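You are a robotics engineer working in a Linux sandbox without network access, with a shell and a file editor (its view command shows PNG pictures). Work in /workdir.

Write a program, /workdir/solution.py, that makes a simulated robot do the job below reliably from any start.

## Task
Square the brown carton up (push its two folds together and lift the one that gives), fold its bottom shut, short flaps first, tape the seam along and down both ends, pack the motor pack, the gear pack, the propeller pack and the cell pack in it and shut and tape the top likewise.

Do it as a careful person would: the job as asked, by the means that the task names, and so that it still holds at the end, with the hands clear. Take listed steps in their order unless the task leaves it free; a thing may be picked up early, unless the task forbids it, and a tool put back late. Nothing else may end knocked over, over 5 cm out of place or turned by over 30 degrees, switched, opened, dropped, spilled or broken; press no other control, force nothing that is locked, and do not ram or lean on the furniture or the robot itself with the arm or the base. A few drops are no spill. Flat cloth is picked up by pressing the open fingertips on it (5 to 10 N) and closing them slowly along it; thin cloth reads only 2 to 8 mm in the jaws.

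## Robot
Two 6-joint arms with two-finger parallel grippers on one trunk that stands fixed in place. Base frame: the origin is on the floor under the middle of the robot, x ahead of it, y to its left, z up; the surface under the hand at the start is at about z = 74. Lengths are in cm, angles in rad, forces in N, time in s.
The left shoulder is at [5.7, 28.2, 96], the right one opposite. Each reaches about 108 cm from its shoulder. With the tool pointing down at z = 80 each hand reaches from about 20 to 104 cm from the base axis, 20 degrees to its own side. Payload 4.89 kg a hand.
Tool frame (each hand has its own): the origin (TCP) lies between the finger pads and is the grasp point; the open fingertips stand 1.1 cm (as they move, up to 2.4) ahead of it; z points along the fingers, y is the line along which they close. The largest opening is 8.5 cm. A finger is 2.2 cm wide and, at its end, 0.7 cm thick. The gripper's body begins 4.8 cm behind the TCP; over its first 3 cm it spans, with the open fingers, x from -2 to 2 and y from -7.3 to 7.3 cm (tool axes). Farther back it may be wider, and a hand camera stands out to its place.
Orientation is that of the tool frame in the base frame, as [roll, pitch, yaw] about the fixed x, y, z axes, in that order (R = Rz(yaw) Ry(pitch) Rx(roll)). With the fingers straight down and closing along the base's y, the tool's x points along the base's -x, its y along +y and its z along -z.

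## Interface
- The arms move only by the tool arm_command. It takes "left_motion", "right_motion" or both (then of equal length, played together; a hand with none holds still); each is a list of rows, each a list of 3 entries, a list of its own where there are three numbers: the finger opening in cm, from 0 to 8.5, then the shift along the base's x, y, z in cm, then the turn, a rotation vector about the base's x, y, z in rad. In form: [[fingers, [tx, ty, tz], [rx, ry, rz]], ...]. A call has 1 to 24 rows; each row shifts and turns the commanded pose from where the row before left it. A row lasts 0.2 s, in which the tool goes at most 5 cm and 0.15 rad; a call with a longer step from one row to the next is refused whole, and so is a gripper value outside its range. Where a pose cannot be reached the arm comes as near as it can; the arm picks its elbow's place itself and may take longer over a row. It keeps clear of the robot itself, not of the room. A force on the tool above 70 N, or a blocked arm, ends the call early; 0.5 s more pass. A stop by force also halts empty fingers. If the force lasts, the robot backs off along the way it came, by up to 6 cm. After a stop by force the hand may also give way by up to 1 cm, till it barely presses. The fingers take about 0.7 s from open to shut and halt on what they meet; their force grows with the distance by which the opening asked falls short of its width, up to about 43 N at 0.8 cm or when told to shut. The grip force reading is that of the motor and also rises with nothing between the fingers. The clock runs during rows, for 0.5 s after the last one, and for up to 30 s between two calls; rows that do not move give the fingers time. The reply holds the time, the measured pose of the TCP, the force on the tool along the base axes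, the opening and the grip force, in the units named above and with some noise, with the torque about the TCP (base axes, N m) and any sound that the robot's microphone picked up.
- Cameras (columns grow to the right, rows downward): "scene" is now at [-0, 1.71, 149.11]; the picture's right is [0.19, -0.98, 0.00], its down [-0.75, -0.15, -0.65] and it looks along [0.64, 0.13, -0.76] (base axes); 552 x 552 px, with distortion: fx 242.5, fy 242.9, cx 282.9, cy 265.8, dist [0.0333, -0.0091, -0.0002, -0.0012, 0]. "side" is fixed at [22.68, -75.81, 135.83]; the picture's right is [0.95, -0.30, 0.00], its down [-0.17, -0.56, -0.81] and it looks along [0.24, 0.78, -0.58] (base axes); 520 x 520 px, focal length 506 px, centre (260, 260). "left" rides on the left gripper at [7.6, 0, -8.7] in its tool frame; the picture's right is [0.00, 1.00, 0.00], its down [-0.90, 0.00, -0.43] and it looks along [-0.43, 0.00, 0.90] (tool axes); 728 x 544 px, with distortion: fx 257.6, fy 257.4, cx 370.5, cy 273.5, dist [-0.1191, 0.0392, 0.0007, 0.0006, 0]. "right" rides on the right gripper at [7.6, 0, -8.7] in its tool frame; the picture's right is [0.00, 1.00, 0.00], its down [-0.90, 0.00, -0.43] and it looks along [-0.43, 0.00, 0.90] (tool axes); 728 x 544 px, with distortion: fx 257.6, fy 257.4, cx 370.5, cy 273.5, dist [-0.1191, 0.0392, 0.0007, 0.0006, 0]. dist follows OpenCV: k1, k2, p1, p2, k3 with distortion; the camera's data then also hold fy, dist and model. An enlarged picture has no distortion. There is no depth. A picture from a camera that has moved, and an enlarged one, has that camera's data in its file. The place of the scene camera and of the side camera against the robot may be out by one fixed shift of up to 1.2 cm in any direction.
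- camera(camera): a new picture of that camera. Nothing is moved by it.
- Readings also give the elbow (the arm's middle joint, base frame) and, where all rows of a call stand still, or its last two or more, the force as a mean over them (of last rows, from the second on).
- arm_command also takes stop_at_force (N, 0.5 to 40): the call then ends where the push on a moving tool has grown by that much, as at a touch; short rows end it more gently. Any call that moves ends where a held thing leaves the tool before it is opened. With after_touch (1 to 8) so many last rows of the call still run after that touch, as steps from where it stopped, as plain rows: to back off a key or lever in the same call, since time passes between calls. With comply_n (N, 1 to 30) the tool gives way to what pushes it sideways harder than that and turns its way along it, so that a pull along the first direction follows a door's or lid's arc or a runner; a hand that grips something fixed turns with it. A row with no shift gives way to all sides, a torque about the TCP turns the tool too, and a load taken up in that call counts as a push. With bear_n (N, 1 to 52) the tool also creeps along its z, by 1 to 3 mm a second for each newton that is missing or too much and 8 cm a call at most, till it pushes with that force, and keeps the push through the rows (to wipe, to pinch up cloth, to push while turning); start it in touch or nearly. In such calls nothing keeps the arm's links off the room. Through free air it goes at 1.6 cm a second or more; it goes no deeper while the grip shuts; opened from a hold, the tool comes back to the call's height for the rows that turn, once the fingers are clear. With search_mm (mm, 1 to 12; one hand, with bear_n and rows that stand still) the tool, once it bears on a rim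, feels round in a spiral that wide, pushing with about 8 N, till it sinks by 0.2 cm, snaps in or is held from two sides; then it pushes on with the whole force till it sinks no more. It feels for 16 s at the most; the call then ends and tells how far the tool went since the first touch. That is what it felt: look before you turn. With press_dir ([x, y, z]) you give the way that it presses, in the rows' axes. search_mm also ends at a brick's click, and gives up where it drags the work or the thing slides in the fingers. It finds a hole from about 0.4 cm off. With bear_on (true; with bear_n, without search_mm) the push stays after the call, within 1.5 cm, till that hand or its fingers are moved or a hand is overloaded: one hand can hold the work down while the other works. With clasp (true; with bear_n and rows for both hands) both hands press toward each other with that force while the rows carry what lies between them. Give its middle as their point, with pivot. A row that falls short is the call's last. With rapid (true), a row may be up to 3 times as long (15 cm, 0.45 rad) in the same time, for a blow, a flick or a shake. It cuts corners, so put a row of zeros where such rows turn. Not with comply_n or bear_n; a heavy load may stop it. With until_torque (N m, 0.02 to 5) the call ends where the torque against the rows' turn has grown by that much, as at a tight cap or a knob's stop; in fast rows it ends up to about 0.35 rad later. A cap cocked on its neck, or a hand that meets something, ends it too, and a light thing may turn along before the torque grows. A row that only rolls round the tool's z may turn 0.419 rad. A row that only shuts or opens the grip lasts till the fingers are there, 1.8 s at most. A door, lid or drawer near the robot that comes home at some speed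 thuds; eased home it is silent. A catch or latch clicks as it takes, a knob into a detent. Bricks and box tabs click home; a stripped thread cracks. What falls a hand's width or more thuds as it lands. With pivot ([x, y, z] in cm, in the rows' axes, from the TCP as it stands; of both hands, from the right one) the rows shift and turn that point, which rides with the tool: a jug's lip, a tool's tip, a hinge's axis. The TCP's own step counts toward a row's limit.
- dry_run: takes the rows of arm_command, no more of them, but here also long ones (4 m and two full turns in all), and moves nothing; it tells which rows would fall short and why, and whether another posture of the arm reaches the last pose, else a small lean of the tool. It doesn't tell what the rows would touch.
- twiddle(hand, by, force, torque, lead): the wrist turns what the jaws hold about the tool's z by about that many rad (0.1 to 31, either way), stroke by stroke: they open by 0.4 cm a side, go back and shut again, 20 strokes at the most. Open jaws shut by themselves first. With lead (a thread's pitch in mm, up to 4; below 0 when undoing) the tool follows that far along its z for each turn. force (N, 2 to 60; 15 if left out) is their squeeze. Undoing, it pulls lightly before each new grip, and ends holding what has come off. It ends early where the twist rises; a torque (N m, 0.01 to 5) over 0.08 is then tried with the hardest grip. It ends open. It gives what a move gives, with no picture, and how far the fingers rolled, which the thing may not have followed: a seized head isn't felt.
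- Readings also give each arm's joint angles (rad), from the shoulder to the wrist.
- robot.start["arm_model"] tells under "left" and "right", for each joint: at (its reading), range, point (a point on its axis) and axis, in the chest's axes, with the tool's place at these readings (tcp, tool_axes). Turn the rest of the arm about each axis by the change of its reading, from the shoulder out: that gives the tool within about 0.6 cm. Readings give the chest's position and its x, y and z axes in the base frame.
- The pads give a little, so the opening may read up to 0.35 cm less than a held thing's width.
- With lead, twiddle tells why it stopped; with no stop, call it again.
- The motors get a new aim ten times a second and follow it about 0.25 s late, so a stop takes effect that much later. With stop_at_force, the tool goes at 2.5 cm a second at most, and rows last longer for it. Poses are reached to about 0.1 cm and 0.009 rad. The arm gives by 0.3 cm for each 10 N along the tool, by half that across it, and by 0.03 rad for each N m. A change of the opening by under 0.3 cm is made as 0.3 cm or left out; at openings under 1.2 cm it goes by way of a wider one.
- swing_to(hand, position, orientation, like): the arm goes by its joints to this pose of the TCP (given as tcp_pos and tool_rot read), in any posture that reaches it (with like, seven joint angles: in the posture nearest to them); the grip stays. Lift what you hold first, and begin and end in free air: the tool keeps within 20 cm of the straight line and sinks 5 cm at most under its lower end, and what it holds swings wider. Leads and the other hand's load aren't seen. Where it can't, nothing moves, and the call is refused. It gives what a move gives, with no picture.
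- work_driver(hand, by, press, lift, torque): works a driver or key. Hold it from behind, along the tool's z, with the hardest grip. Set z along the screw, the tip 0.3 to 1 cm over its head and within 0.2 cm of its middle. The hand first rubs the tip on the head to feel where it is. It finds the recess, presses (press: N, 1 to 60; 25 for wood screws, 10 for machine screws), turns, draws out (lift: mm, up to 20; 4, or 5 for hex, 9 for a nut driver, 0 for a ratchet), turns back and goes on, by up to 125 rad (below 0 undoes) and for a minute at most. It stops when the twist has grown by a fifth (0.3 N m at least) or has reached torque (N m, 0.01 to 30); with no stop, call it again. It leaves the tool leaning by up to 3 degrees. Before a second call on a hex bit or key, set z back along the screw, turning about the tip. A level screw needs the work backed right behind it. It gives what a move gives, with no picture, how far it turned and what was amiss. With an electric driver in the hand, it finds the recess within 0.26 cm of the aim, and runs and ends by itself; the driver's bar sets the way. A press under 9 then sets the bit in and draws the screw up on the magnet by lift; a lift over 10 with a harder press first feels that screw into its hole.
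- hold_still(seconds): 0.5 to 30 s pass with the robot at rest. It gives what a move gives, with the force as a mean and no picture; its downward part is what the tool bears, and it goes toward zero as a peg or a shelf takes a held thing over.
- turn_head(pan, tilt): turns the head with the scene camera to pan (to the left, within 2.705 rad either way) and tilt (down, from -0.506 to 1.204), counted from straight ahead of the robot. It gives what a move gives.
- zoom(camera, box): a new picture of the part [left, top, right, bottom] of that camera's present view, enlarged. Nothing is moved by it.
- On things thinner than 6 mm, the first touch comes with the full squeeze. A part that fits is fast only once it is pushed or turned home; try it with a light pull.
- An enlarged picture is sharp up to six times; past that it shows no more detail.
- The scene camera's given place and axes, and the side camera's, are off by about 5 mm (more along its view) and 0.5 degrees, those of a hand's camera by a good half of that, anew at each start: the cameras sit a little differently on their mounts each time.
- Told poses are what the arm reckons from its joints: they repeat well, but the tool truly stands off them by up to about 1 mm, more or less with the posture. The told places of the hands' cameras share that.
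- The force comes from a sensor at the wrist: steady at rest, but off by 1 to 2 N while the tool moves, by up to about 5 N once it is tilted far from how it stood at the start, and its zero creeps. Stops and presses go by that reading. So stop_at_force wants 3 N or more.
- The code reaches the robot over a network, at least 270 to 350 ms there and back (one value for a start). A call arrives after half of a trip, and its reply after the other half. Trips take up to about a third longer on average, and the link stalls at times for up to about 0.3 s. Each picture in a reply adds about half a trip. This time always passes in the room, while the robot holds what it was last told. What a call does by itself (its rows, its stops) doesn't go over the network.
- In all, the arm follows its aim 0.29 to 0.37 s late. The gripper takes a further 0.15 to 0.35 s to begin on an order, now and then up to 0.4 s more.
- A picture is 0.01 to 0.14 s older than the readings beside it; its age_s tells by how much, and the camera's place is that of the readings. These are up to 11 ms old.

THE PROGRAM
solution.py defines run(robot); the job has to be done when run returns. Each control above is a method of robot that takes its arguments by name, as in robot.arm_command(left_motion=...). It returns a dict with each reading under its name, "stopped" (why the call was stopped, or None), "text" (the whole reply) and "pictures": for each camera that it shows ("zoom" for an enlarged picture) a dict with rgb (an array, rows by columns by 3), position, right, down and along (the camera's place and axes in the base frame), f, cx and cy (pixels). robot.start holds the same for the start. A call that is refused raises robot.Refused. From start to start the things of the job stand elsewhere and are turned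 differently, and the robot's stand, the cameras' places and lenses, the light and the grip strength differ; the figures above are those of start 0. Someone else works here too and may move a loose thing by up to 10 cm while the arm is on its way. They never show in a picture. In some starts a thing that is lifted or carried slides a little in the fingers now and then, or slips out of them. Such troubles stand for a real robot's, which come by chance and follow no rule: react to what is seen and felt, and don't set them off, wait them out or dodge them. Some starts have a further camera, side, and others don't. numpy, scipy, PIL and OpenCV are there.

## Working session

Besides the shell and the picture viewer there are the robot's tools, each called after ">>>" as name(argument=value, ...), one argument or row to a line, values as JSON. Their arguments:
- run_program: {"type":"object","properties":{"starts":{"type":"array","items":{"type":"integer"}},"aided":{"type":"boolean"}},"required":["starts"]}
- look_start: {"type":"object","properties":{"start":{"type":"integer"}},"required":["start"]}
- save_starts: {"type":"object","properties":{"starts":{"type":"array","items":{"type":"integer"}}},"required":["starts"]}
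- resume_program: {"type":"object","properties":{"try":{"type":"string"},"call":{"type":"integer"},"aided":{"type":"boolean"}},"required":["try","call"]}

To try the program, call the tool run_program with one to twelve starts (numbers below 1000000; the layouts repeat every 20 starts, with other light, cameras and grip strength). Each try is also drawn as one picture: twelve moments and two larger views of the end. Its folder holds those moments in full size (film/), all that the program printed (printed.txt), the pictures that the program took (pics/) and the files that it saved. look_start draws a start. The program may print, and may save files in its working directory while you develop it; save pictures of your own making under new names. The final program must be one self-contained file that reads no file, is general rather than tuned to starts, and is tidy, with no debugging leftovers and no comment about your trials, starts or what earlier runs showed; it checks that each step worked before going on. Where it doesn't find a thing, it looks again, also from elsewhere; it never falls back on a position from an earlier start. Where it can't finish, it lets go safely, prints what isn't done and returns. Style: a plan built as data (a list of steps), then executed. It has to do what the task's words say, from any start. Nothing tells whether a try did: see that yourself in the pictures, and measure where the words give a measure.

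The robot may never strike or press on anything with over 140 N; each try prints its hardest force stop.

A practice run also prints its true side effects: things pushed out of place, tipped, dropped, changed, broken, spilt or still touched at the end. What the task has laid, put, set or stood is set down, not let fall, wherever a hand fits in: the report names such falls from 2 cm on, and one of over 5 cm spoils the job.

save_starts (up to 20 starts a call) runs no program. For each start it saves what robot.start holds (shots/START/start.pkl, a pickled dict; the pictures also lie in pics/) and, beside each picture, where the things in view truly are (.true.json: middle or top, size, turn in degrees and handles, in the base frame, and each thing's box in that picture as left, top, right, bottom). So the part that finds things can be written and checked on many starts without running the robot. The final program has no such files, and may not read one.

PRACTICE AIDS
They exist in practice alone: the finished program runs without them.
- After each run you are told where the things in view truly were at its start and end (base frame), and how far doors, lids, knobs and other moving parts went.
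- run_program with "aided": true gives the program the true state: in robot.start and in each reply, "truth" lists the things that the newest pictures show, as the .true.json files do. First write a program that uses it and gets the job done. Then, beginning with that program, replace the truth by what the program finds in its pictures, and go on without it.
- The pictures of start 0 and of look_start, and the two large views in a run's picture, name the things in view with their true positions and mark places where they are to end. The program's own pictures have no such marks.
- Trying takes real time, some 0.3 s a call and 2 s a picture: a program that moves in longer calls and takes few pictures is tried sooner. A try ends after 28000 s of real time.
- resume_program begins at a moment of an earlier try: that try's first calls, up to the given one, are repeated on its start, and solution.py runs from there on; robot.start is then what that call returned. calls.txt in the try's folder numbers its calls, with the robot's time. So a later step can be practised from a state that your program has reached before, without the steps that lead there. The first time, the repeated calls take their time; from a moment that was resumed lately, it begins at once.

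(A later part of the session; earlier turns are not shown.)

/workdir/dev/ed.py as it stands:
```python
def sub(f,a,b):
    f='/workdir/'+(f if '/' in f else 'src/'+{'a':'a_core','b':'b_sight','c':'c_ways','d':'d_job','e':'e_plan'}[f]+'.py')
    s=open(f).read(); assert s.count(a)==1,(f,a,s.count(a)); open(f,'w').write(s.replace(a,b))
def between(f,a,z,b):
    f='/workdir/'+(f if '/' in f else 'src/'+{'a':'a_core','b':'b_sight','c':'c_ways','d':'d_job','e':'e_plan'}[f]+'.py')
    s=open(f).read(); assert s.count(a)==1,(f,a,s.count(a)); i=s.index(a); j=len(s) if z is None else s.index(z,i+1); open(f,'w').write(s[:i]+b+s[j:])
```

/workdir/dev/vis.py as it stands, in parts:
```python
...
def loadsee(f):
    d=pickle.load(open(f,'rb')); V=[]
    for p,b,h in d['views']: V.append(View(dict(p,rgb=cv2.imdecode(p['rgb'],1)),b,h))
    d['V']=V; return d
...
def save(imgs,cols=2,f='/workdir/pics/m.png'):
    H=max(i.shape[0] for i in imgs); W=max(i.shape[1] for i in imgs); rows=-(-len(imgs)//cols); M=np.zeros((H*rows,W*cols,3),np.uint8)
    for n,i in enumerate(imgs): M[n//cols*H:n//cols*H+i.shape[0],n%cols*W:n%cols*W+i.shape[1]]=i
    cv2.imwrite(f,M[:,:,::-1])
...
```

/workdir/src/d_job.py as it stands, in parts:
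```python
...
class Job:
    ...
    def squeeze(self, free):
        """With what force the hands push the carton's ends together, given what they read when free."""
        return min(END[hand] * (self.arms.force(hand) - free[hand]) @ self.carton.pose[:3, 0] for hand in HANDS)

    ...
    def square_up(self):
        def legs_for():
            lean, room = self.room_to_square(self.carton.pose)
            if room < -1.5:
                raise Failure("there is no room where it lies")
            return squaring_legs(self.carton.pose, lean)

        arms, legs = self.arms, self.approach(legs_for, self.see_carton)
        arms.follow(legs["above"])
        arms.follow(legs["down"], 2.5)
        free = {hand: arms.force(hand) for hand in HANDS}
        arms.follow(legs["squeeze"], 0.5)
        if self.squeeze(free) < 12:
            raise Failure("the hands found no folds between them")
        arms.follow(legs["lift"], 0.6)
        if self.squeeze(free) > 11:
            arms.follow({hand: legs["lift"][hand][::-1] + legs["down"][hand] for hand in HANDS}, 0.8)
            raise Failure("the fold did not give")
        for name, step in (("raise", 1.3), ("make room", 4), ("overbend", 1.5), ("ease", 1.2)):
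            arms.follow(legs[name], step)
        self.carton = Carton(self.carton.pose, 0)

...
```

>>> run_program(
  starts=[66,72,86,92,83],
  aided=true,
)

```text
start 66: the program ran to its end; ended at 63 s after 20 calls; force stops 0; side effects: none; picture: runs/066_start66/film.png
truly, at the start (base frame, cm): brown carton middle [60.8, -29.5, 74.2], turned -101.0 degrees; motor pack middle [65.4, 11.2, 75.9], turned -82.0 degrees; brown carton inside top [56.9, -28.7, 81.8], turned -101.0 degrees; gear pack middle [56.5, 9.9, 75.7], turned -82.0 degrees; propeller pack middle [67.1, -0.6, 75.6], turned -82.0 degrees; cell pack middle [58.2, -1.9, 76.0], turned -82.0 degrees; brown carton back wall middle [58.0, -44.2, 75.1], turned to 178.0 degrees (shut 90.0, open 0.0); brown carton back bottom flap middle [49.8, -42.7, 75.1], turned to 0.0 degrees (shut 90.0, open 0.0); brown carton right wall middle [57.5, -47.2, 74.4], turned to 2.0 degrees (shut 90.0, open 0.0); packing tray middle [61.8, 4.6, 74.7], turned -172.0 degrees; brown carton right bottom flap middle [49.6, -45.7, 74.4], turned to -0.0 degrees (shut 90.0, open 0.0); brown carton back top flap middle [66.3, -45.7, 75.1], turned to 0.0 degrees (shut 90.0, open 0.0); brown carton right top flap middle [65.3, -48.6, 74.4], turned to -0.0 degrees (shut 90.0, open 0.0); brown carton front bottom flap middle [52.5, -27.9, 74.2], turned to 0.0 degrees (shut 90.0, open 0.0); brown carton left wall middle [61.3, -26.5, 74.8], turned to 2.0 degrees (shut 90.0, open 0.0); brown carton left bottom flap middle [53.5, -25.0, 74.8], turned to 0.0 degrees (shut 90.0, open 0.0)
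truly, at the end (base frame, cm): brown carton middle [59.5, -36.4, 74.2], turned -100.0 degrees; motor pack middle [65.4, 11.2, 75.9], turned -82.0 degrees; brown carton inside top [55.6, -35.7, 81.8], turned -100.0 degrees; gear pack middle [56.5, 9.9, 75.7], turned -82.0 degrees; propeller pack middle [67.1, -0.6, 75.6], turned -82.0 degrees; cell pack middle [58.2, -1.9, 76.0], turned -82.0 degrees; brown carton back wall middle [59.1, -38.9, 89.3], turned to 100.0 degrees (shut 90.0, open 0.0); brown carton back bottom flap middle [50.8, -37.5, 89.3], turned to 0.0 degrees (shut 90.0, open 0.0); brown carton back top flap middle [67.4, -40.3, 89.3], turned to 0.0 degrees (shut 90.0, open 0.0); brown carton right wall middle [57.5, -48.2, 81.7], turned to 80.0 degrees (shut 90.0, open 0.0); brown carton right bottom flap middle [49.6, -46.8, 81.7], turned to -0.0 degrees (shut 90.0, open 0.0); brown carton right top flap middle [65.4, -49.5, 81.7], turned to -0.0 degrees (shut 90.0, open 0.0); brown carton left wall middle [61.1, -27.1, 81.8], turned to 80.0 degrees (shut 90.0, open 0.0); brown carton left top flap middle [69.0, -28.5, 81.8], turned to 0.0 degrees (shut 90.0, open 0.0); brown carton left bottom flap middle [53.2, -25.8, 81.8], turned to 0.0 degrees (shut 90.0, open 0.0); packing tray middle [61.8, 4.6, 74.7], turned -172.0 degrees
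truly, parts that move: brown carton back wall turns from 90 (shut) to 0 (open) degrees: 178 at the start, 45 to 178 on the way, 100 at the end; brown carton back bottom flap turns from 90 (shut) to 0 (open) degrees: 0 at the start, 0 to 0 on the way, 0 at the end; brown carton right wall turns from 90 (shut) to 0 (open) degrees: 2 at the start, 2 to 135 on the way, 80 at the end; brown carton right bottom flap turns from 90 (shut) to 0 (open) degrees: -0 at the start, -0 to -0 on the way, -0 at the end; brown carton back top flap turns from 90 (shut) to 0 (open) degrees: 0 at the start, 0 to 0 on the way, 0 at the end; brown carton right top flap turns from 90 (shut) to 0 (open) degrees: -0 at the start, -0 to -0 on the way, -0 at the end; brown carton front bottom flap turns from 90 (shut) to 0 (open) degrees: 0 at the start, 0 to 0 on the way, 0 at the end; brown carton left wall turns from 90 (shut) to 0 (open) degrees: 2 at the start, 2 to 135 on the way, 80 at the end
carton up @6 7s
  7 29s travel:414 r24 L[0.2 -0.3 -0.1]w6.04 R[-0.5 0.4 -0.4]w7.52
  8 30s travel:414 r1 L[0.5 0.2 0.8]w6.04 R[0.1 0.4 -0.3]w7.52
  10 carton None,0 moved [0.4 -0.1 1.5] fit 0.34 err [0.1 -0.2 1.4] bw=178
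  11 35s square_up:1368 r1 L[-0.0 -0.4 0.7]w6.04 R[-0.6 0.7 -0.8]w7.52
  12 36s square_up:1369 r4 L[0.1 -0.2 0.8]w6.04 R[-0.5 0.5 0.1]w7.52
  13 38s square_up:1371 r5 L[30.6 3.5 5.1]w6.07 R[-29.2 -1.0 -0.2]w7.56
  14 42s square_up:1374 r14 L[8.5 -0.3 2.0]w6.04 R[-6.3 -0.1 -0.5]w7.52
  15 48s square_up:raise r24 L[1.8 -1.2 -2.7]w6.04 R[-2.2 -0.2 2.4]w7.69
  16 50s square_up:raise r5 L[-1.5 -0.8 0.5]w6.04 R[-1.9 -0.5 0.0]w7.56 STOP row 5 (right hand): the held thing left the tool;
  17 52s square_up:raise r1 L[-0.0 -1.1 0.3]w6.04 R[-2.2 -0.2 0.1]w7.56
  18 54s square_up:make room r8 L[-1.3 -0.6 -0.5]w6.04 r[-0.9 -0.3 1.4]
  19 58s square_up:overbend r12 l[-1.2 -0.7 0.0] R[-3.2 0.2 4.8]w7.59
  20 63s square_up:ease r20 l[-0.9 -0.6 -0.1] R[-0.3 0.2 -1.1]w7.52
END @20 63s

start 72: the program ran to its end; ended at 61 s after 19 calls; force stops 0; side effects: none; picture: runs/066_start72/film.png
truly, at the start (base frame, cm): brown carton middle [55.5, -28.3, 74.2], turned -111.0 degrees; motor pack middle [59.5, -0.8, 75.9], turned 92.0 degrees; brown carton inside top [51.8, -26.9, 81.8], turned -111.0 degrees; gear pack middle [68.5, -0.4, 75.7], turned 92.0 degrees; propeller pack middle [59.1, 11.2, 75.6], turned 92.0 degrees; cell pack middle [68.1, 11.6, 76.0], turned 92.0 degrees; brown carton back wall middle [50.1, -42.3, 75.1], turned to 178.0 degrees (shut 90.0, open 0.0); brown carton back top flap middle [57.9, -45.3, 75.1], turned to 0.0 degrees (shut 90.0, open 0.0); brown carton back bottom flap middle [42.3, -39.2, 75.1], turned to 0.0 degrees (shut 90.0, open 0.0); brown carton front top flap middle [63.3, -31.3, 74.2], turned to 0.0 degrees (shut 90.0, open 0.0); brown carton left wall middle [56.6, -25.5, 74.8], turned to 2.0 degrees (shut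 90.0, open 0.0); brown carton left top flap middle [64.0, -28.4, 74.8], turned to 0.0 degrees (shut 90.0, open 0.0); brown carton front bottom flap middle [47.7, -25.3, 74.2], turned to 0.0 degrees (shut 90.0, open 0.0); brown carton left bottom flap middle [49.1, -22.6, 74.8], turned to 0.0 degrees (shut 90.0, open 0.0); packing tray middle [63.8, 5.4, 74.7], turned 2.0 degrees; blue tape gun middle [54.1, -65.2, 76.9], turned 4.0 degrees
truly, at the end (base frame, cm): brown carton middle [52.9, -34.8, 74.2], turned -113.0 degrees; motor pack middle [59.5, -0.8, 75.9], turned 92.0 degrees; brown carton inside top [49.2, -33.3, 81.8], turned -113.0 degrees; gear pack middle [68.5, -0.4, 75.7], turned 92.0 degrees; propeller pack middle [59.1, 11.2, 75.6], turned 92.0 degrees; cell pack middle [68.1, 11.6, 76.0], turned 92.0 degrees; brown carton back wall middle [51.9, -37.2, 89.3], turned to 99.9 degrees (shut 90.0, open 0.0); brown carton back bottom flap middle [44.2, -33.9, 89.3], turned to 0.0 degrees (shut 90.0, open 0.0); brown carton back top flap middle [59.6, -40.4, 89.3], turned to 0.0 degrees (shut 90.0, open 0.0); brown carton right wall middle [48.2, -45.8, 81.7], turned to 80.1 degrees (shut 90.0, open 0.0); brown carton right bottom flap middle [40.9, -42.7, 81.7], turned to 0.0 degrees (shut 90.0, open 0.0); brown carton left wall middle [56.5, -26.2, 81.8], turned to 80.1 degrees (shut 90.0, open 0.0); brown carton right top flap middle [55.6, -48.9, 81.7], turned to -0.0 degrees (shut 90.0, open 0.0); brown carton left bottom flap middle [49.2, -23.1, 81.8], turned to -0.0 degrees (shut 90.0, open 0.0); brown carton left top flap middle [63.9, -29.3, 81.8], turned to -0.0 degrees (shut 90.0, open 0.0); packing tray middle [63.8, 5.4, 74.7], turned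 2.0 degrees
truly, parts that move: brown carton back wall turns from 90 (shut) to 0 (open) degrees: 178 at the start, 45 to 178 on the way, 99.9 at the end; brown carton back top flap turns from 90 (shut) to 0 (open) degrees: 0 at the start, 0 to 0 on the way, 0 at the end; brown carton back bottom flap turns from 90 (shut) to 0 (open) degrees: 0 at the start, 0 to 0 on the way, 0 at the end; brown carton front top flap turns from 90 (shut) to 0 (open) degrees: 0 at the start, 0 to 0.2 on the way, 0.2 at the end; brown carton left wall turns from 90 (shut) to 0 (open) degrees: 2 at the start, 2 to 135 on the way, 80.1 at the end; brown carton left top flap turns from 90 (shut) to 0 (open) degrees: 0 at the start, 0 to 0 on the way, -0 at the end; brown carton front bottom flap turns from 90 (shut) to 0 (open) degrees: 0 at the start, 0 to 0.2 on the way, 0.2 at the end; brown carton left bottom flap turns from 90 (shut) to 0 (open) degrees: 0 at the start, 0 to 0 on the way, -0 at the end
om 2.0 at 18
#2 make room round the flat carton @6 8s
#3 square the carton up @6 8s
  7 29s travel:414 r23 L[0.3 -0.3 -0.6]w6.03 R[-0.9 0.4 -1.4]w7.52
  9 carton None,0 moved [0.8 -0.4 -1.5] fit 0.31 err [-0.0 0.3 -1.4] bw=178
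  10 33s square_up:1368 r1 L[-0.4 -0.3 0.0]w6.03 R[-0.5 0.9 -0.6]w7.52
  11 35s square_up:1369 r4 L[-0.0 -0.2 0.5]w6.03 R[-1.1 0.8 -1.1]w7.52
  12 37s square_up:1371 r5 L[31.4 -0.5 1.8]w6.03 R[-30.6 1.0 -1.0]w7.52
  13 41s square_up:1374 r14 L[6.8 -0.3 0.4]w6.03 R[-6.4 0.9 -0.6]w7.52
  14 47s square_up:raise r24 L[3.9 -1.9 -4.3]w6.03 R[-1.9 2.3 6.6]w7.71
  15 48s square_up:raise r5 L[1.2 0.2 -1.4]w6.03 R[-2.0 1.0 -0.3]w7.56 STOP row 5 (right hand): the held thing left the tool;
  16 50s square_up:raise r1 L[1.2 0.2 -1.5]w6.03 R[-2.0 0.8 -0.3]w7.52
  17 52s square_up:make room r8 L[-0.4 0.1 -0.1]w6.03 r[-1.1 1.5 0.8]
  18 56s square_up:overbend r12 l[0.0 0.0 0.0] R[-3.1 0.7 4.9]w7.60
  19 60s square_up:ease r20 l[-0.1 -0.4 -0.1] R[-0.1 0.4 -1.3]w7.52
END @19 60s

start 86: the program ran to its end; ended at 62 s after 18 calls; force stops 0; side effects: none; picture: runs/066_start86/film.png
truly, at the start (base frame, cm): brown carton middle [60.8, -29.4, 74.2], turned -101.0 degrees; motor pack middle [65.4, 11.3, 75.9], turned -82.0 degrees; brown carton inside top [56.9, -28.7, 81.8], turned -101.0 degrees; gear pack middle [56.5, 10.0, 75.7], turned -82.0 degrees; propeller pack middle [67.1, -0.6, 75.6], turned -82.0 degrees; cell pack middle [58.2, -1.9, 76.0], turned -82.0 degrees; brown carton back wall middle [58.0, -44.2, 75.1], turned to 178.0 degrees (shut 90.0, open 0.0); brown carton back top flap middle [66.3, -45.7, 75.1], turned to 0.0 degrees (shut 90.0, open 0.0); brown carton back bottom flap middle [49.8, -42.6, 75.1], turned to 0.0 degrees (shut 90.0, open 0.0); packing tray middle [61.8, 4.7, 74.7], turned -172.0 degrees; brown carton front top flap middle [69.0, -31.0, 74.2], turned to 0.0 degrees (shut 90.0, open 0.0); brown carton left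 wall middle [61.3, -26.5, 74.8], turned to 2.0 degrees (shut 90.0, open 0.0); brown carton left top flap middle [69.2, -27.9, 74.8], turned to 0.0 degrees (shut 90.0, open 0.0); blue tape gun middle [64.2, -68.9, 76.9], turned -16.0 degrees; brown carton front bottom flap middle [52.5, -27.9, 74.2], turned to 0.0 degrees (shut 90.0, open 0.0); brown carton left bottom flap middle [53.5, -25.0, 74.8], turned to 0.0 degrees (shut 90.0, open 0.0)
truly, at the end (base frame, cm): brown carton middle [59.5, -36.1, 74.2], turned -101.0 degrees; motor pack middle [65.4, 11.3, 75.9], turned -82.0 degrees; brown carton inside top [55.6, -35.3, 81.8], turned -101.0 degrees; gear pack middle [56.5, 10.0, 75.7], turned -82.0 degrees; propeller pack middle [67.1, -0.6, 75.6], turned -82.0 degrees; cell pack middle [58.2, -1.9, 76.0], turned -82.0 degrees; brown carton back wall middle [59.0, -38.7, 89.3], turned to 100.3 degrees (shut 90.0, open 0.0); brown carton back bottom flap middle [50.8, -37.1, 89.3], turned to 0.0 degrees (shut 90.0, open 0.0); brown carton back top flap middle [67.3, -40.3, 89.3], turned to 0.0 degrees (shut 90.0, open 0.0); brown carton right wall middle [57.3, -47.9, 81.7], turned to 79.7 degrees (shut 90.0, open 0.0); brown carton right bottom flap middle [49.4, -46.4, 81.7], turned to -0.0 degrees (shut 90.0, open 0.0); brown carton left wall middle [61.3, -26.9, 81.8], turned to 79.7 degrees (shut 90.0, open 0.0); brown carton right top flap middle [65.1, -49.4, 81.7], turned to -0.0 degrees (shut 90.0, open 0.0); brown carton left bottom flap middle [53.5, -25.4, 81.8], turned to 0.0 degrees (shut 90.0, open 0.0); brown carton left top flap middle [69.2, -28.4, 81.8], turned to 0.0 degrees (shut 90.0, open 0.0); packing tray middle [61.8, 4.7, 74.7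], turned -172.0 degrees
truly, parts that move: brown carton back wall turns from 90 (shut) to 0 (open) degrees: 178 at the start, 45 to 178 on the way, 100.3 at the end; brown carton back top flap turns from 90 (shut) to 0 (open) degrees: 0 at the start, 0 to 0 on the way, 0 at the end; brown carton back bottom flap turns from 90 (shut) to 0 (open) degrees: 0 at the start, 0 to 0 on the way, 0 at the end; brown carton front top flap turns from 90 (shut) to 0 (open) degrees: 0 at the start, 0 to 0.1 on the way, 0.1 at the end; brown carton left wall turns from 90 (shut) to 0 (open) degrees: 2 at the start, 2 to 135 on the way, 79.7 at the end; brown carton left top flap turns from 90 (shut) to 0 (open) degrees: 0 at the start, 0 to 0 on the way, 0 at the end; brown carton front bottom flap turns from 90 (shut) to 0 (open) degrees: 0 at the start, 0 to 0.1 on the way, 0.1 at the end; brown carton left bottom flap turns from 90 (shut) to 0 (open) degrees: 0 at the start, 0 to 0 on the way, 0 at the end
_places [ 55. -30.  50.  26.   1. -12.] room 2.2 at 5
  search choose_places [ 59. -32.  88.  33. -12.  33.  13.  31.  -7.  32.   3.] room 2.7 at 18
#2 make room round the flat carton @6 8s
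#3 square the carton up @6 8s
  7 29s travel:414 r24 L[-0.7 -0.0 0.5]w6.03 R[-0.2 0.4 0.0]w7.51
  9 carton None,0 moved [0.4 0.1 1.1] fit 0.32 err [0.2 0.3 0.1] bw=178
  10 34s square_up:1368 r1 L[-1.0 -0.3 -0.1]w6.03 R[0.1 0.4 0.3]w7.51
  11 36s square_up:1369 r4 L[-0.2 -0.9 0.4]w6.03 R[0.1 0.3 0.4]w7.51
  12 38s square_up:1371 r5 L[31.5 2.4 4.3]w6.03 R[-30.8 0.1 -0.7]w7.57
  13 42s square_up:1374 r14 L[6.6 -0.5 0.0]w6.03 R[-5.6 0.5 -0.5]w7.51
  14 48s square_up:raise r24 L[0.3 2.3 -2.4]w6.03 R[-2.1 0.1 2.4]w7.60
  15 50s square_up:raise r5 L[-1.8 3.1 -0.7]w6.03 R[-2.3 -0.2 0.8]w7.48
  16 53s square_up:make room r8 L[-1.1 0.7 0.2]w6.03 r[-1.3 0.6 1.0]
  17 56s square_up:overbend r12 l[-1.0 0.9 -0.2] R[-3.3 0.5 5.7]w7.51
  18 62s square_up:ease r20 l[-1.3 1.0 0.1] R[-0.2 0.5 -0.3]w7.45
END @18 62s

start 92: the program ran to its end; ended at 60 s after 19 calls; force stops 0; side effects: none; picture: runs/066_start92/film.png
truly, at the start (base frame, cm): brown carton middle [55.5, -28.3, 74.2], turned -111.0 degrees; motor pack middle [59.5, -0.8, 75.9], turned 92.0 degrees; brown carton inside top [51.8, -26.8, 81.8], turned -111.0 degrees; gear pack middle [68.5, -0.4, 75.7], turned 92.0 degrees; propeller pack middle [59.1, 11.2, 75.6], turned 92.0 degrees; cell pack middle [68.1, 11.6, 76.0], turned 92.0 degrees; packing tray middle [63.8, 5.4, 74.7], turned 2.0 degrees; brown carton back top flap middle [57.9, -45.3, 75.1], turned to 0.0 degrees (shut 90.0, open 0.0); brown carton right top flap middle [56.5, -47.9, 74.4], turned to -0.0 degrees (shut 90.0, open 0.0); brown carton back wall middle [50.1, -42.2, 75.1], turned to 178.0 degrees (shut 90.0, open 0.0); brown carton right wall middle [49.0, -45.1, 74.4], turned to 2.0 degrees (shut 90.0,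 open 0.0); blue tape gun middle [54.1, -65.2, 76.9], turned 4.0 degrees; brown carton back bottom flap middle [42.3, -39.2, 75.1], turned to 0.0 degrees (shut 90.0, open 0.0); brown carton right bottom flap middle [41.5, -42.2, 74.4], turned to -0.0 degrees (shut 90.0, open 0.0); brown carton front top flap middle [63.3, -31.3, 74.2], turned to 0.0 degrees (shut 90.0, open 0.0); brown carton left top flap middle [64.0, -28.3, 74.8], turned to 0.0 degrees (shut 90.0, open 0.0)
truly, at the end (base frame, cm): brown carton middle [53.0, -34.7, 74.2], turned -112.0 degrees; motor pack middle [59.5, -0.8, 75.9], turned 92.0 degrees; brown carton inside top [49.4, -33.3, 81.8], turned -112.0 degrees; gear pack middle [68.5, -0.4, 75.7], turned 92.0 degrees; propeller pack middle [59.1, 11.2, 75.6], turned 92.0 degrees; cell pack middle [68.1, 11.6, 76.0], turned 92.0 degrees; brown carton back wall middle [52.1, -37.1, 89.3], turned to 99.7 degrees (shut 90.0, open 0.0); brown carton back bottom flap middle [44.3, -33.9, 89.3], turned to 0.0 degrees (shut 90.0, open 0.0); brown carton back top flap middle [59.9, -40.2, 89.3], turned to 0.0 degrees (shut 90.0, open 0.0); brown carton right wall middle [48.6, -45.8, 81.7], turned to 80.3 degrees (shut 90.0, open 0.0); brown carton right bottom flap middle [41.2, -42.8, 81.7], turned to 0.0 degrees (shut 90.0, open 0.0); brown carton left wall middle [56.5, -26.0, 81.8], turned to 80.3 degrees (shut 90.0, open 0.0); brown carton right top flap middle [56.0, -48.8, 81.7], turned to -0.0 degrees (shut 90.0, open 0.0); brown carton left bottom flap middle [49.1, -23.0, 81.8], turned to -0.0 degrees (shut 90.0, open 0.0); brown carton left top flap middle [64.0, -29.0, 81.8], turned to 0.0 degrees (shut 90.0, open 0.0); packing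 tray middle [63.8, 5.4, 74.7], turned 2.0 degrees
truly, parts that move: brown carton back top flap turns from 90 (shut) to 0 (open) degrees: 0 at the start, 0 to 0 on the way, 0 at the end; brown carton right top flap turns from 90 (shut) to 0 (open) degrees: -0 at the start, -0 to -0 on the way, -0 at the end; brown carton back wall turns from 90 (shut) to 0 (open) degrees: 178 at the start, 45 to 178 on the way, 99.7 at the end; brown carton right wall turns from 90 (shut) to 0 (open) degrees: 2 at the start, 2 to 135 on the way, 80.3 at the end; brown carton back bottom flap turns from 90 (shut) to 0 (open) degrees: 0 at the start, 0 to 0 on the way, 0 at the end; brown carton right bottom flap turns from 90 (shut) to 0 (open) degrees: -0 at the start, -0 to -0 on the way, 0 at the end; brown carton front top flap turns from 90 (shut) to 0 (open) degrees: 0 at the start, 0 to 0.1 on the way, 0.1 at the end; brown carton left top flap turns from 90 (shut) to 0 (open) degrees: 0 at the start, 0 to 0 on the way, 0 at the end
  11.] room 2.4 at 18
#2 make room round the flat carton @6 7s
#3 square the carton up @6 7s
  7 28s travel:414 r23 L[0.9 0.1 1.0]w6.05 R[-0.2 -0.2 -0.4]w7.52
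  9 carton None,0 moved [0.3 -0.5 0.1] fit 0.34 err [0.0 0.4 -0.3] bw=178
  10 32s square_up:1368 r1 L[-0.2 0.2 0.0]w6.05 R[-0.2 -0.1 0.0]w7.52
  11 34s square_up:1369 r4 L[-0.1 0.5 0.5]w6.05 R[-0.3 -0.1 0.0]w7.52
  12 36s square_up:1371 r5 L[29.5 0.8 4.0]w6.05 R[-28.6 -0.7 0.3]w7.56
  13 40s square_up:1374 r14 L[6.8 0.7 1.3]w6.05 R[-5.5 -0.1 0.3]w7.52
  14 46s square_up:raise r24 L[2.1 0.9 -4.4]w6.05 R[-0.9 0.3 5.7]w8.14
  15 48s square_up:raise r5 L[1.1 2.8 -1.1]w6.05 R[-0.8 -0.9 0.3]w7.56 STOP row 4 (right hand): the held thing left the tool;
  16 49s square_up:raise r2 L[1.7 2.5 -1.9]w6.05 R[-1.2 -0.8 0.3]w7.56
  17 52s square_up:make room r8 L[0.1 1.1 0.4]w6.05 r[0.0 -0.9 0.7]
  18 55s square_up:overbend r12 l[-0.2 1.3 0.1] R[-2.6 -0.0 6.1]w7.63
  19 60s square_up:ease r20 l[-0.2 1.4 -0.2] R[0.9 -1.0 -0.1]w7.52
END @19 60s

start 83: the program ran to its end; ended at 60 s after 18 calls; force stops 0; side effects: none; picture: runs/066_start83/film.png
truly, at the start (base frame, cm): brown carton middle [50.4, -13.5, 74.2], turned -82.0 degrees; motor pack middle [58.8, 16.2, 75.9], turned -164.0 degrees; brown carton inside top [46.5, -14.1, 81.8], turned -82.0 degrees; gear pack middle [56.3, 24.9, 75.7], turned -164.0 degrees; propeller pack middle [47.3, 12.9, 75.6], turned -164.0 degrees; cell pack middle [44.8, 21.6, 76.0], turned -164.0 degrees; brown carton back top flap middle [60.9, -27.1, 75.1], turned to 0.0 degrees (shut 90.0, open 0.0); brown carton back wall middle [52.6, -28.4, 75.1], turned to 178.0 degrees (shut 90.0, open 0.0); packing tray middle [51.8, 18.9, 74.7], turned 106.0 degrees; brown carton back bottom flap middle [44.4, -29.6, 75.1], turned to 0.0 degrees (shut 90.0, open 0.0); brown carton front top flap middle [58.7, -12.3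, 74.2], turned to 0.0 degrees (shut 90.0, open 0.0); brown carton left top flap middle [57.9, -9.4, 74.8], turned to 0.0 degrees (shut 90.0, open 0.0); brown carton left wall middle [50.0, -10.5, 74.8], turned to 2.0 degrees (shut 90.0, open 0.0); carton leaflet middle [89.0, -5.3, 87.3], turned -94.0 degrees; brown carton front bottom flap middle [42.2, -14.8, 74.2], turned to 0.0 degrees (shut 90.0, open 0.0); brown carton left bottom flap middle [42.1, -11.7, 74.8], turned to 0.0 degrees (shut 90.0, open 0.0)
truly, at the end (base frame, cm): brown carton middle [51.2, -20.4, 74.2], turned -83.0 degrees; motor pack middle [58.8, 16.2, 75.9], turned -164.0 degrees; brown carton inside top [47.3, -20.9, 81.8], turned -83.0 degrees; gear pack middle [56.3, 24.9, 75.7], turned -164.0 degrees; propeller pack middle [47.3, 12.9, 75.6], turned -164.0 degrees; cell pack middle [44.8, 21.6, 76.0], turned -164.0 degrees; brown carton back wall middle [51.6, -23.3, 89.3], turned to 101.2 degrees (shut 90.0, open 0.0); brown carton back bottom flap middle [43.3, -24.3, 89.3], turned to 0.0 degrees (shut 90.0, open 0.0); brown carton back top flap middle [59.9, -22.2, 89.3], turned to 0.0 degrees (shut 90.0, open 0.0); brown carton right wall middle [52.7, -32.4, 81.7], turned to 78.8 degrees (shut 90.0, open 0.0); brown carton right bottom flap middle [44.8, -33.4, 81.7], turned to -0.0 degrees (shut 90.0, open 0.0); brown carton left wall middle [50.1, -11.2, 81.8], turned to 78.8 degrees (shut 90.0, open 0.0); brown carton right top flap middle [60.7, -31.4, 81.7], turned to -0.0 degrees (shut 90.0, open 0.0); brown carton left top flap middle [58.0, -10.2, 81.8], turned to 0.0 degrees (shut 90.0, open 0.0); brown carton left bottom flap middle [42.1, -12.2, 81.8], turned to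 0.0 degrees (shut 90.0, open 0.0); packing tray middle [51.8, 18.9, 74.7], turned 106.0 degrees
truly, parts that move: brown carton back top flap turns from 90 (shut) to 0 (open) degrees: 0 at the start, 0 to 0 on the way, 0 at the end; brown carton back wall turns from 90 (shut) to 0 (open) degrees: 178 at the start, 45 to 178 on the way, 101.2 at the end; brown carton back bottom flap turns from 90 (shut) to 0 (open) degrees: 0 at the start, 0 to 0 on the way, 0 at the end; brown carton front top flap turns from 90 (shut) to 0 (open) degrees: 0 at the start, 0 to 0.9 on the way, 0.9 at the end; brown carton left top flap turns from 90 (shut) to 0 (open) degrees: 0 at the start, 0 to 0 on the way, 0 at the end; brown carton left wall turns from 90 (shut) to 0 (open) degrees: 2 at the start, 2 to 135 on the way, 78.8 at the end; brown carton front bottom flap turns from 90 (shut) to 0 (open) degrees: 0 at the start, 0 to 0.1 on the way, 0.1 at the end; brown carton left bottom flap turns from 90 (shut) to 0 (open) degrees: 0 at the start, 0 to 0 on the way, 0 at the end
 -20.  56.  24.  -0. -15.] room 2.2 at 5
  search choose_places [ 58. -16. 100.  32. -11.  33.  11.  30.  -8.  32.   8.] room 2.9 at 18
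#2 make room round the flat carton @6 8s
#3 square the carton up @6 8s
  7 30s travel:414 r21 L[-0.1 0.3 0.0]w6.03 R[0.5 -0.9 0.3]w7.51
  9 carton None,0 moved [-0.3 -0.1 -1.8] fit 0.36 err [-0.1 0.1 -1.0] bw=178
  10 33s square_up:1368 r1 L[0.3 -0.0 -0.5]w6.03 R[0.9 -0.7 0.0]w7.51
  11 35s square_up:1369 r4 L[-0.2 0.2 0.2]w6.03 R[0.6 -0.1 0.2]w7.51
  12 37s square_up:1371 r5 L[34.7 -0.0 4.5]w6.03 R[-31.3 -0.2 0.3]w7.51
  13 41s square_up:1374 r14 L[5.8 -0.8 -1.6]w6.03 R[-4.1 -0.4 0.2]w7.51
  14 47s square_up:raise r24 L[1.3 -0.1 1.1]w6.03 R[-1.7 -0.4 0.7]w7.57
  15 49s square_up:raise r5 L[0.7 -0.2 -0.4]w6.03 R[-1.4 -0.8 1.7]w7.57
  16 52s square_up:make room r8 L[-0.7 -0.4 -0.2]w6.03 r[-0.7 -0.5 1.4]
  17 55s square_up:overbend r12 l[-0.5 -0.2 0.0] R[-2.8 -0.3 4.9]w7.60
  18 60s square_up:ease r20 l[-0.7 -0.3 0.1] R[-0.0 -0.9 -0.2]w7.51
END @18 60s
```

```bash
cd /workdir; grep "square_up:\(squeeze\|lift\|raise r24\)\|Could" runs/066*/printed.txt | cut -c1-140
```

```text
runs/066_start66/printed.txt:  15 48s square_up:raise r24 L[1.8 -1.2 -2.7]w6.04 R[-2.2 -0.2 2.4]w7.69
runs/066_start72/printed.txt:  14 47s square_up:raise r24 L[3.9 -1.9 -4.3]w6.03 R[-1.9 2.3 6.6]w7.71
runs/066_start83/printed.txt:  14 47s square_up:raise r24 L[1.3 -0.1 1.1]w6.03 R[-1.7 -0.4 0.7]w7.57
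runs/066_start86/printed.txt:  14 48s square_up:raise r24 L[0.3 2.3 -2.4]w6.03 R[-2.1 0.1 2.4]w7.60
runs/066_start92/printed.txt:  14 46s square_up:raise r24 L[2.1 0.9 -4.4]w6.05 R[-0.9 0.3 5.7]w8.14
```

```bash
cd /workdir; python3 - <<'E'
exec(open('/workdir/dev/ed.py').read())
sub('d',"if self.squeeze(free) > 11:","if self.squeeze(free) > 10:")
E
grep -l "slipped out" runs/0[0-5]*/printed.txt runs/06[01]*/printed.txt | while read f; do echo "== $f"; grep -B2 "slipped out" $f | cut -c1-170; done; cat dev/slip.py; cat dev/vis.py; cat dev/x20.py | tail -22
```

```text
== runs/041_start8/printed.txt
#8 tape the bottom @77 187s
  78 190s travel:405 r24 l[1.5 0.7 4.6] R[0.9 2.1 -0.9]w0.00 STOP row 7 (right hand): the held thing left the tool;
FAILED: Dropped('what the hand held has slipped out')
== runs/042_start8/printed.txt
    ~~~~~~^^^^^^^^^^^^^^^^^^^^^^^^^^^^^^^^^^^^^^
  File "solution.py", line 344, in follow
    raise Dropped("what the hand held has slipped out")
<run_path>.Dropped: what the hand held has slipped out
== runs/046_start5/printed.txt
  64 see_gun  [43.8 -63.5 -14.5] fit 0.54 err [0.2 1.3 -5.5]
  66 see_gun  [43.9 -63.5 -15.1] fit 0.51 err [0.1 1.2 -4.9]
cycle  69:[0.1 -0.1 0.0]0 lift 71:[0.0 -0.0 0.0]0 up 74:[0.1 0.0 0.1]90 tape 79:[0.1 -0.0 0.1]91 tape 84:[0.4 0.0 0.0]91 FAILED what the hand held has slipped out
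== runs/046_start8/printed.txt
cycle  11:[0.4 0.0 -0.1]0 lift 13:[0.3 0.0 -0.1]0 up 17:[0.3 0.1 -0.1]90 tape 22:[0.9 -0.0 -0.1]92 tape 27:[0.9 -0.0 -0.2]91 back 30:[1.0 0.1 -0.1]2
  36 see_gun  [53.0 -57.1 -19.9] fit 0.54 err [0.3 0.1 -0.1]
cycle  39:[0.3 0.1 -0.0]0 lift 41:[0.2 0.1 0.1]1 FAILED what the hand held has slipped out
== runs/050_start8/printed.txt
#9 put the tape gun back @121 268s
  122 271s travel:405 r11 l[1.9 -0.3 -1.4] R[-2.6 -2.3 1.0]w0.00 STOP row 11 (right hand): the held thing left the tool
FAILED: Dropped('what the hand held has slipped out')
== runs/054_start4/printed.txt
  224 484s travel:411 r22 L[0.0 -1.2 -0.8]w4.81 r[-1.1 -2.7 -0.3] STOP row 19 (left hand): the held thing left the tool; heard: thud
  225 snap F[ 0.27 -7.81  4.7 ] B[-1.03  7.49  4.7 ] L[10.34  0.35  4.7 ] R[-11.02  -0.62   4.7 ] dyaw 2.2 bbf=90 bw=92 fbf=90 lw=88 rbf=90 rw=88
Could not pack the gear pack: what the left hand held has slipped out.
== runs/054_start9/printed.txt
  341 734s travel:411 r24 l[-0.4 -0.3 2.0] R[-2.7 3.5 1.9]w0.00 STOP row 13 (right hand): the held thing left the tool heard: thud
  342 snap F[ 4.14 -6.82  4.7 ] B[1.83 8.39 4.7 ] R[-7.71 -0.34  4.7 ] dyaw 6.0 bbf=90 btf=90 bw=92 fbf=90 ftf=90 lbf=90 ltf=90 rbf=90 rtf=90 rw=88
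Could not tape the top: what the right hand held has slipped out.
== runs/058_start0/printed.txt
  376 846s travel:414 r10 l[-2.5 -1.6 -0.1] R[1.6 -2.4 0.1]w0.00 STOP row 10 (right hand): the held thing left the tool
  377 snap F[ 0.18 -7.78  4.7 ] B[-0.3   7.55  4.7 ] L[10.56 -0.2   4.7 ] R[-10.77  -0.07   4.7 ] dyaw -0.2 bbf=90 btf=90 bw=92 ftf=90 ltf=90 lw=88 rbf=90 rtf=90 rw=88
Could not put the tape gun back after the top: what the right hand held has slipped out.
== runs/058_start13/printed.txt
  190 444s pack:motor pack r2 L[-0.8 -0.2 -0.4]w4.41 r[1.9 0.4 3.4] STOP row 2 (left hand): the held thing left the tool; 
  191 snap F[ 0.26 -7.84  4.7 ] B[-0.43  7.5   4.7 ] R[-10.76  -0.32   4.7 ] dyaw 0.8 bbf=90 bw=92 fbf=90 rbf=90 rw=88
Could not pack the motor pack: what the left hand held has slipped out.
== runs/058_start7/printed.txt
  399 885s lay_gun_down:1464 r19 l[-0.5 -0.3 0.2] R[-0.6 0.3 0.9]w0.00 STOP row 10 (right hand): the held thing left the tool
  400 snap F[ 0.48 -7.56  4.7 ] B[-0.49  7.71  4.7 ] L[10.65  0.39  4.7 ] R[-10.65  -0.24   4.7 ] dyaw 1.5 bbf=90 btf=90 bw=92 ftf=90 ltf=90 lw=88 rbf=90 rtf=90 rw=88
Could not put the tape gun back after the top: what the right hand held has slipped out.
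== runs/061_start53/printed.txt
Could not pack the gear pack: what the left hand held has slipped out.

# ---- practice slips: the fingers open in mid-move
import zlib
SLIP = dict(n=0, left=None, rng=None)
_getattr = Proxy.__getattr__
def slip_getattr(s, name):
    call = _getattr(s, name)
    if name != 'arm_command': return call
    def slipping(**kw):
        if SLIP['rng'] is None:
            SLIP['rng'] = np.random.default_rng(zlib.crc32(np.ascontiguousarray(s.start['pictures']['scene']['rgb'][::9, ::9]).tobytes()) + SEED if 'scene' in s.start.get('pictures', {}) else SEED)
        who = [x.function for x in inspect.stack()[1:4] if x.function not in ('follow', 'grip')][0]
        for hand, span in SLIP_SPAN.items():
            rows = kw.get(hand + '_motion')
            if rows and JOB.arms.holds(hand) and 'stop_at_force' not in kw and who in SLIP_IN and SLIP['n'] < SLIP_MAX and STEP[0] in SLIP_STEPS:
                if SLIP['left'] is None: SLIP['left'] = int(SLIP['rng'].integers(*span))
                k = SLIP['left']; SLIP['left'] -= len(rows)
                if k < len(rows):
                    k = min(k, 21); SLIP['left'] = None; SLIP['n'] += 1; w = min(8.5, JOB.arms.width(hand) + 1.0)
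                    new = {m: [list(r) for r in v[:k + 3]] for m, v in kw.items() if m.endswith('motion')}
                    for r in new[hand + '_motion'][k:]: r[0] = w
                    call(**new); s.hold_still(seconds=1)
                    r = dict(call(**{hand + '_motion': [[rows[0][0], [0, 0, 0], [0, 0, 0]]]}))
                    r['stopped'] = f'stopped in row {k + 1} ({hand} hand): the held thing left the tool'
                    print(f'  {s.n} SLIP in {who} hand at {np.array(r[hand + "_tcp_pos"])}')
                    return r
        return call(**kw)
    return slipping
Proxy.__getattr__ = slip_getattr
SEED, SLIP_MAX, SLIP_STEPS, SLIP_IN, SLIP_SPAN = 0, 1, range(99), ('travel', 'take_gun', 'lay_gun_down', 'pack'), {'right': (5, 100)}
import sys,json,glob,pickle,time
for f in('a_core','b_sight','c_ways','d_job'): exec(open(f'/workdir/src/{f}.py').read())
np.set_printoptions(precision=2,suppress=True,linewidth=220)
def truth(s):
    T={}
    for f in glob.glob(f'/workdir/shots/{s}/pics/*.true.json'):
        d=json.load(open(f)); L=d if isinstance(d,list) else d.get('things',d)
        for t in L: T[t['name']]=t
    return T
def true_spots(T):
    out={}
    for k,n,off,dy in(('brown carton','flat',(-7.5,0),180),('packing tray','tray',(0,0),0),('carton leaflet','leaflet',(-9.65,0),90),('blue tape gun','gun',(-9.45,-1.7),0),*[(p,p,(0,0),0) for p in PACKS]):
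        if k in T: out[n]=spot_of(place(*T[k]['centre'][:2],T[k]['yaw']+dy)@shift(*off))
    return out
def draw(img,view,look,pose,col):
    for m in look.marks:
        u,v=view.pixels(carried(pose,m[:3])); cv2.circle(img,(int(round(u*16)),int(round(v*16))),14,col if m[12]<0 else (255,255,0),-1,cv2.LINE_AA,4)
def loadpic(f):
    c=json.load(open(f[:-4]+'.json')); c['rgb']=cv2.imread(f)[:,:,::-1].copy(); return c
def loadsee(f):
    d=pickle.load(open(f,'rb')); V=[]
    for p,b,h in d['views']: V.append(View(dict(p,rgb=cv2.imdecode(p['rgb'],1)),b,h))
    d['V']=V; return d
def overlay(V,look,poses,k=1.0):
    out=[]
    for v in V:
        img=(v.rgb*255*(0.5+0.5*v.open[...,None])).astype(np.uint8); img=cv2.resize(img,None,fx=k,fy=k,interpolation=cv2.INTER_CUBIC)
        for pose,col in zip(poses,((255,0,0),(0,0,255),(0,255,0))):
            if pose is None: continue
            eye=carried(np.linalg.inv(pose),v.position)
            for m in look.marks:
                if max((eye-m[:3])@m[6:9],(eye-m[:3])@m[9:12])<0.1*np.linalg.norm(eye-m[:3]): continue
                u,w=(v.pixels(carried(pose,m[:3]))+0.5)*k-0.5; cv2.circle(img,(int(round(u*16)),int(round(w*16))),18,col if m[12]<0 else (255,255,0),-1,cv2.LINE_AA,4)
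        out.append(img)
    return out
def save(imgs,cols=2,f='/workdir/pics/m.png'):
    H=max(i.shape[0] for i in imgs); W=max(i.shape[1] for i in imgs); rows=-(-len(imgs)//cols); M=np.zeros((H*rows,W*cols,3),np.uint8)
    for n,i in enumerate(imgs): M[n//cols*H:n//cols*H+i.shape[0],n%cols*W:n%cols*W+i.shape[1]]=i
    cv2.imwrite(f,M[:,:,::-1])
def calib(s):
    st=pickle.load(open(f'/workdir/shots/{s}/start.pkl','rb')); out={}
    for h in HANDS:
        pose=shift(*st[h+'_tcp_pos']); pose[:3,:3]=Rotation.from_euler('xyz',st[h+'_tool_rot']).as_matrix()
        v=View(st['pictures'][h]); p,fit=fingertips_look(8.5).find([v],pose,1.0,0,0.16,rise=1.2); out[h]=v.axes@(p[:3,3]-pose[:3,3])
    return out
                    call(**new); s.hold_still(seconds=1)
                    r = dict(call(**{hand + '_motion': [[rows[0][0], [0, 0, 0], [0, 0, 0]]]}))
                    r['stopped'] = f'stopped in row {k + 1} ({hand} hand): the held thing left the tool'
                    print(f'  {s.n} SLIP in {who} hand at {np.array(r[hand + "_tcp_pos"])}')
                    return r
        return call(**kw)
    return slipping
Proxy.__getattr__ = slip_getattr
SEED, SLIP_MAX, SLIP_STEPS, SLIP_IN, SLIP_SPAN = 0, 1, range(99), ('travel', 'take_gun', 'lay_gun_down', 'pack'), {'right': (5, 100)}
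SLIP_SPAN = {'right': (18, 75)}
_withdraw = _Job.withdraw
def withdraw(job, hands):
    _withdraw(job, hands)
    if not SLIP['n']: return
    job.withdraw = None
    _withdraw(job, ['left']); job.arms.travel(HOME, [block(place(130, 0, 0), 180, 300, 24)])
    job.robot.turn_head(pan=-0.6, tilt=0.9); V = job.views('scene', *HANDS); t = JOB.robot.T.get('blue tape gun'); print('GUN', t, brief(spot_of(job.carton.pose)), true_error(job.carton.pose))
    for b in (150, 215):
        V += job.go_and_view(['right'], vec(*t['centre']), 38, [b], 20, 10)
    print('GUN', JOB.robot.T.get('blue tape gun')); dump(V, 'drop', None, (), dict(gun=JOB.robot.T.get('blue tape gun')))
    raise Stop
_Job.withdraw = withdraw
```

```bash
cd /workdir; cat > dev/k1.py <<'E'
exec(open('/workdir/dev/vis.py').read())
out=[]
for s in (60,76,66,74,68,61):
    d=loadsee(sorted(glob.glob(f'/workdir/runs/063_start{s}/see*.pkl'))[-1]); t=d['kw']['gun']; print(s,t['centre'],t['yaw'],t.get('tilt'))
    for v in d['V'][3:4]:
        b=cv2.GaussianBlur(v.colours[7]*v.open,(0,0),12); y,x=np.unravel_index(b.argmax(),b.shape); x=int(np.clip(x,150,578)); y=int(np.clip(y,150,394))
        out.append(cv2.resize((v.rgb[y-150:y+150,x-150:x+150]*255).astype(np.uint8),(510,510),interpolation=cv2.INTER_CUBIC))
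save(out,3)
E
python3 dev/k1.py
```

```text
60 [67.3, -26.3, 76.7] -90.0 176
76 [41.7, -36.5, 109.2] 60.0 90
66 [50.8, -47.9, 78.9] -50.0 90
74 [42.1, -61.5, 78.9] -109.0 90
68 [41.6, -53.7, 76.9] -92.0 0
61 [52.6, -50.0, 92.6] 1.0 74
```

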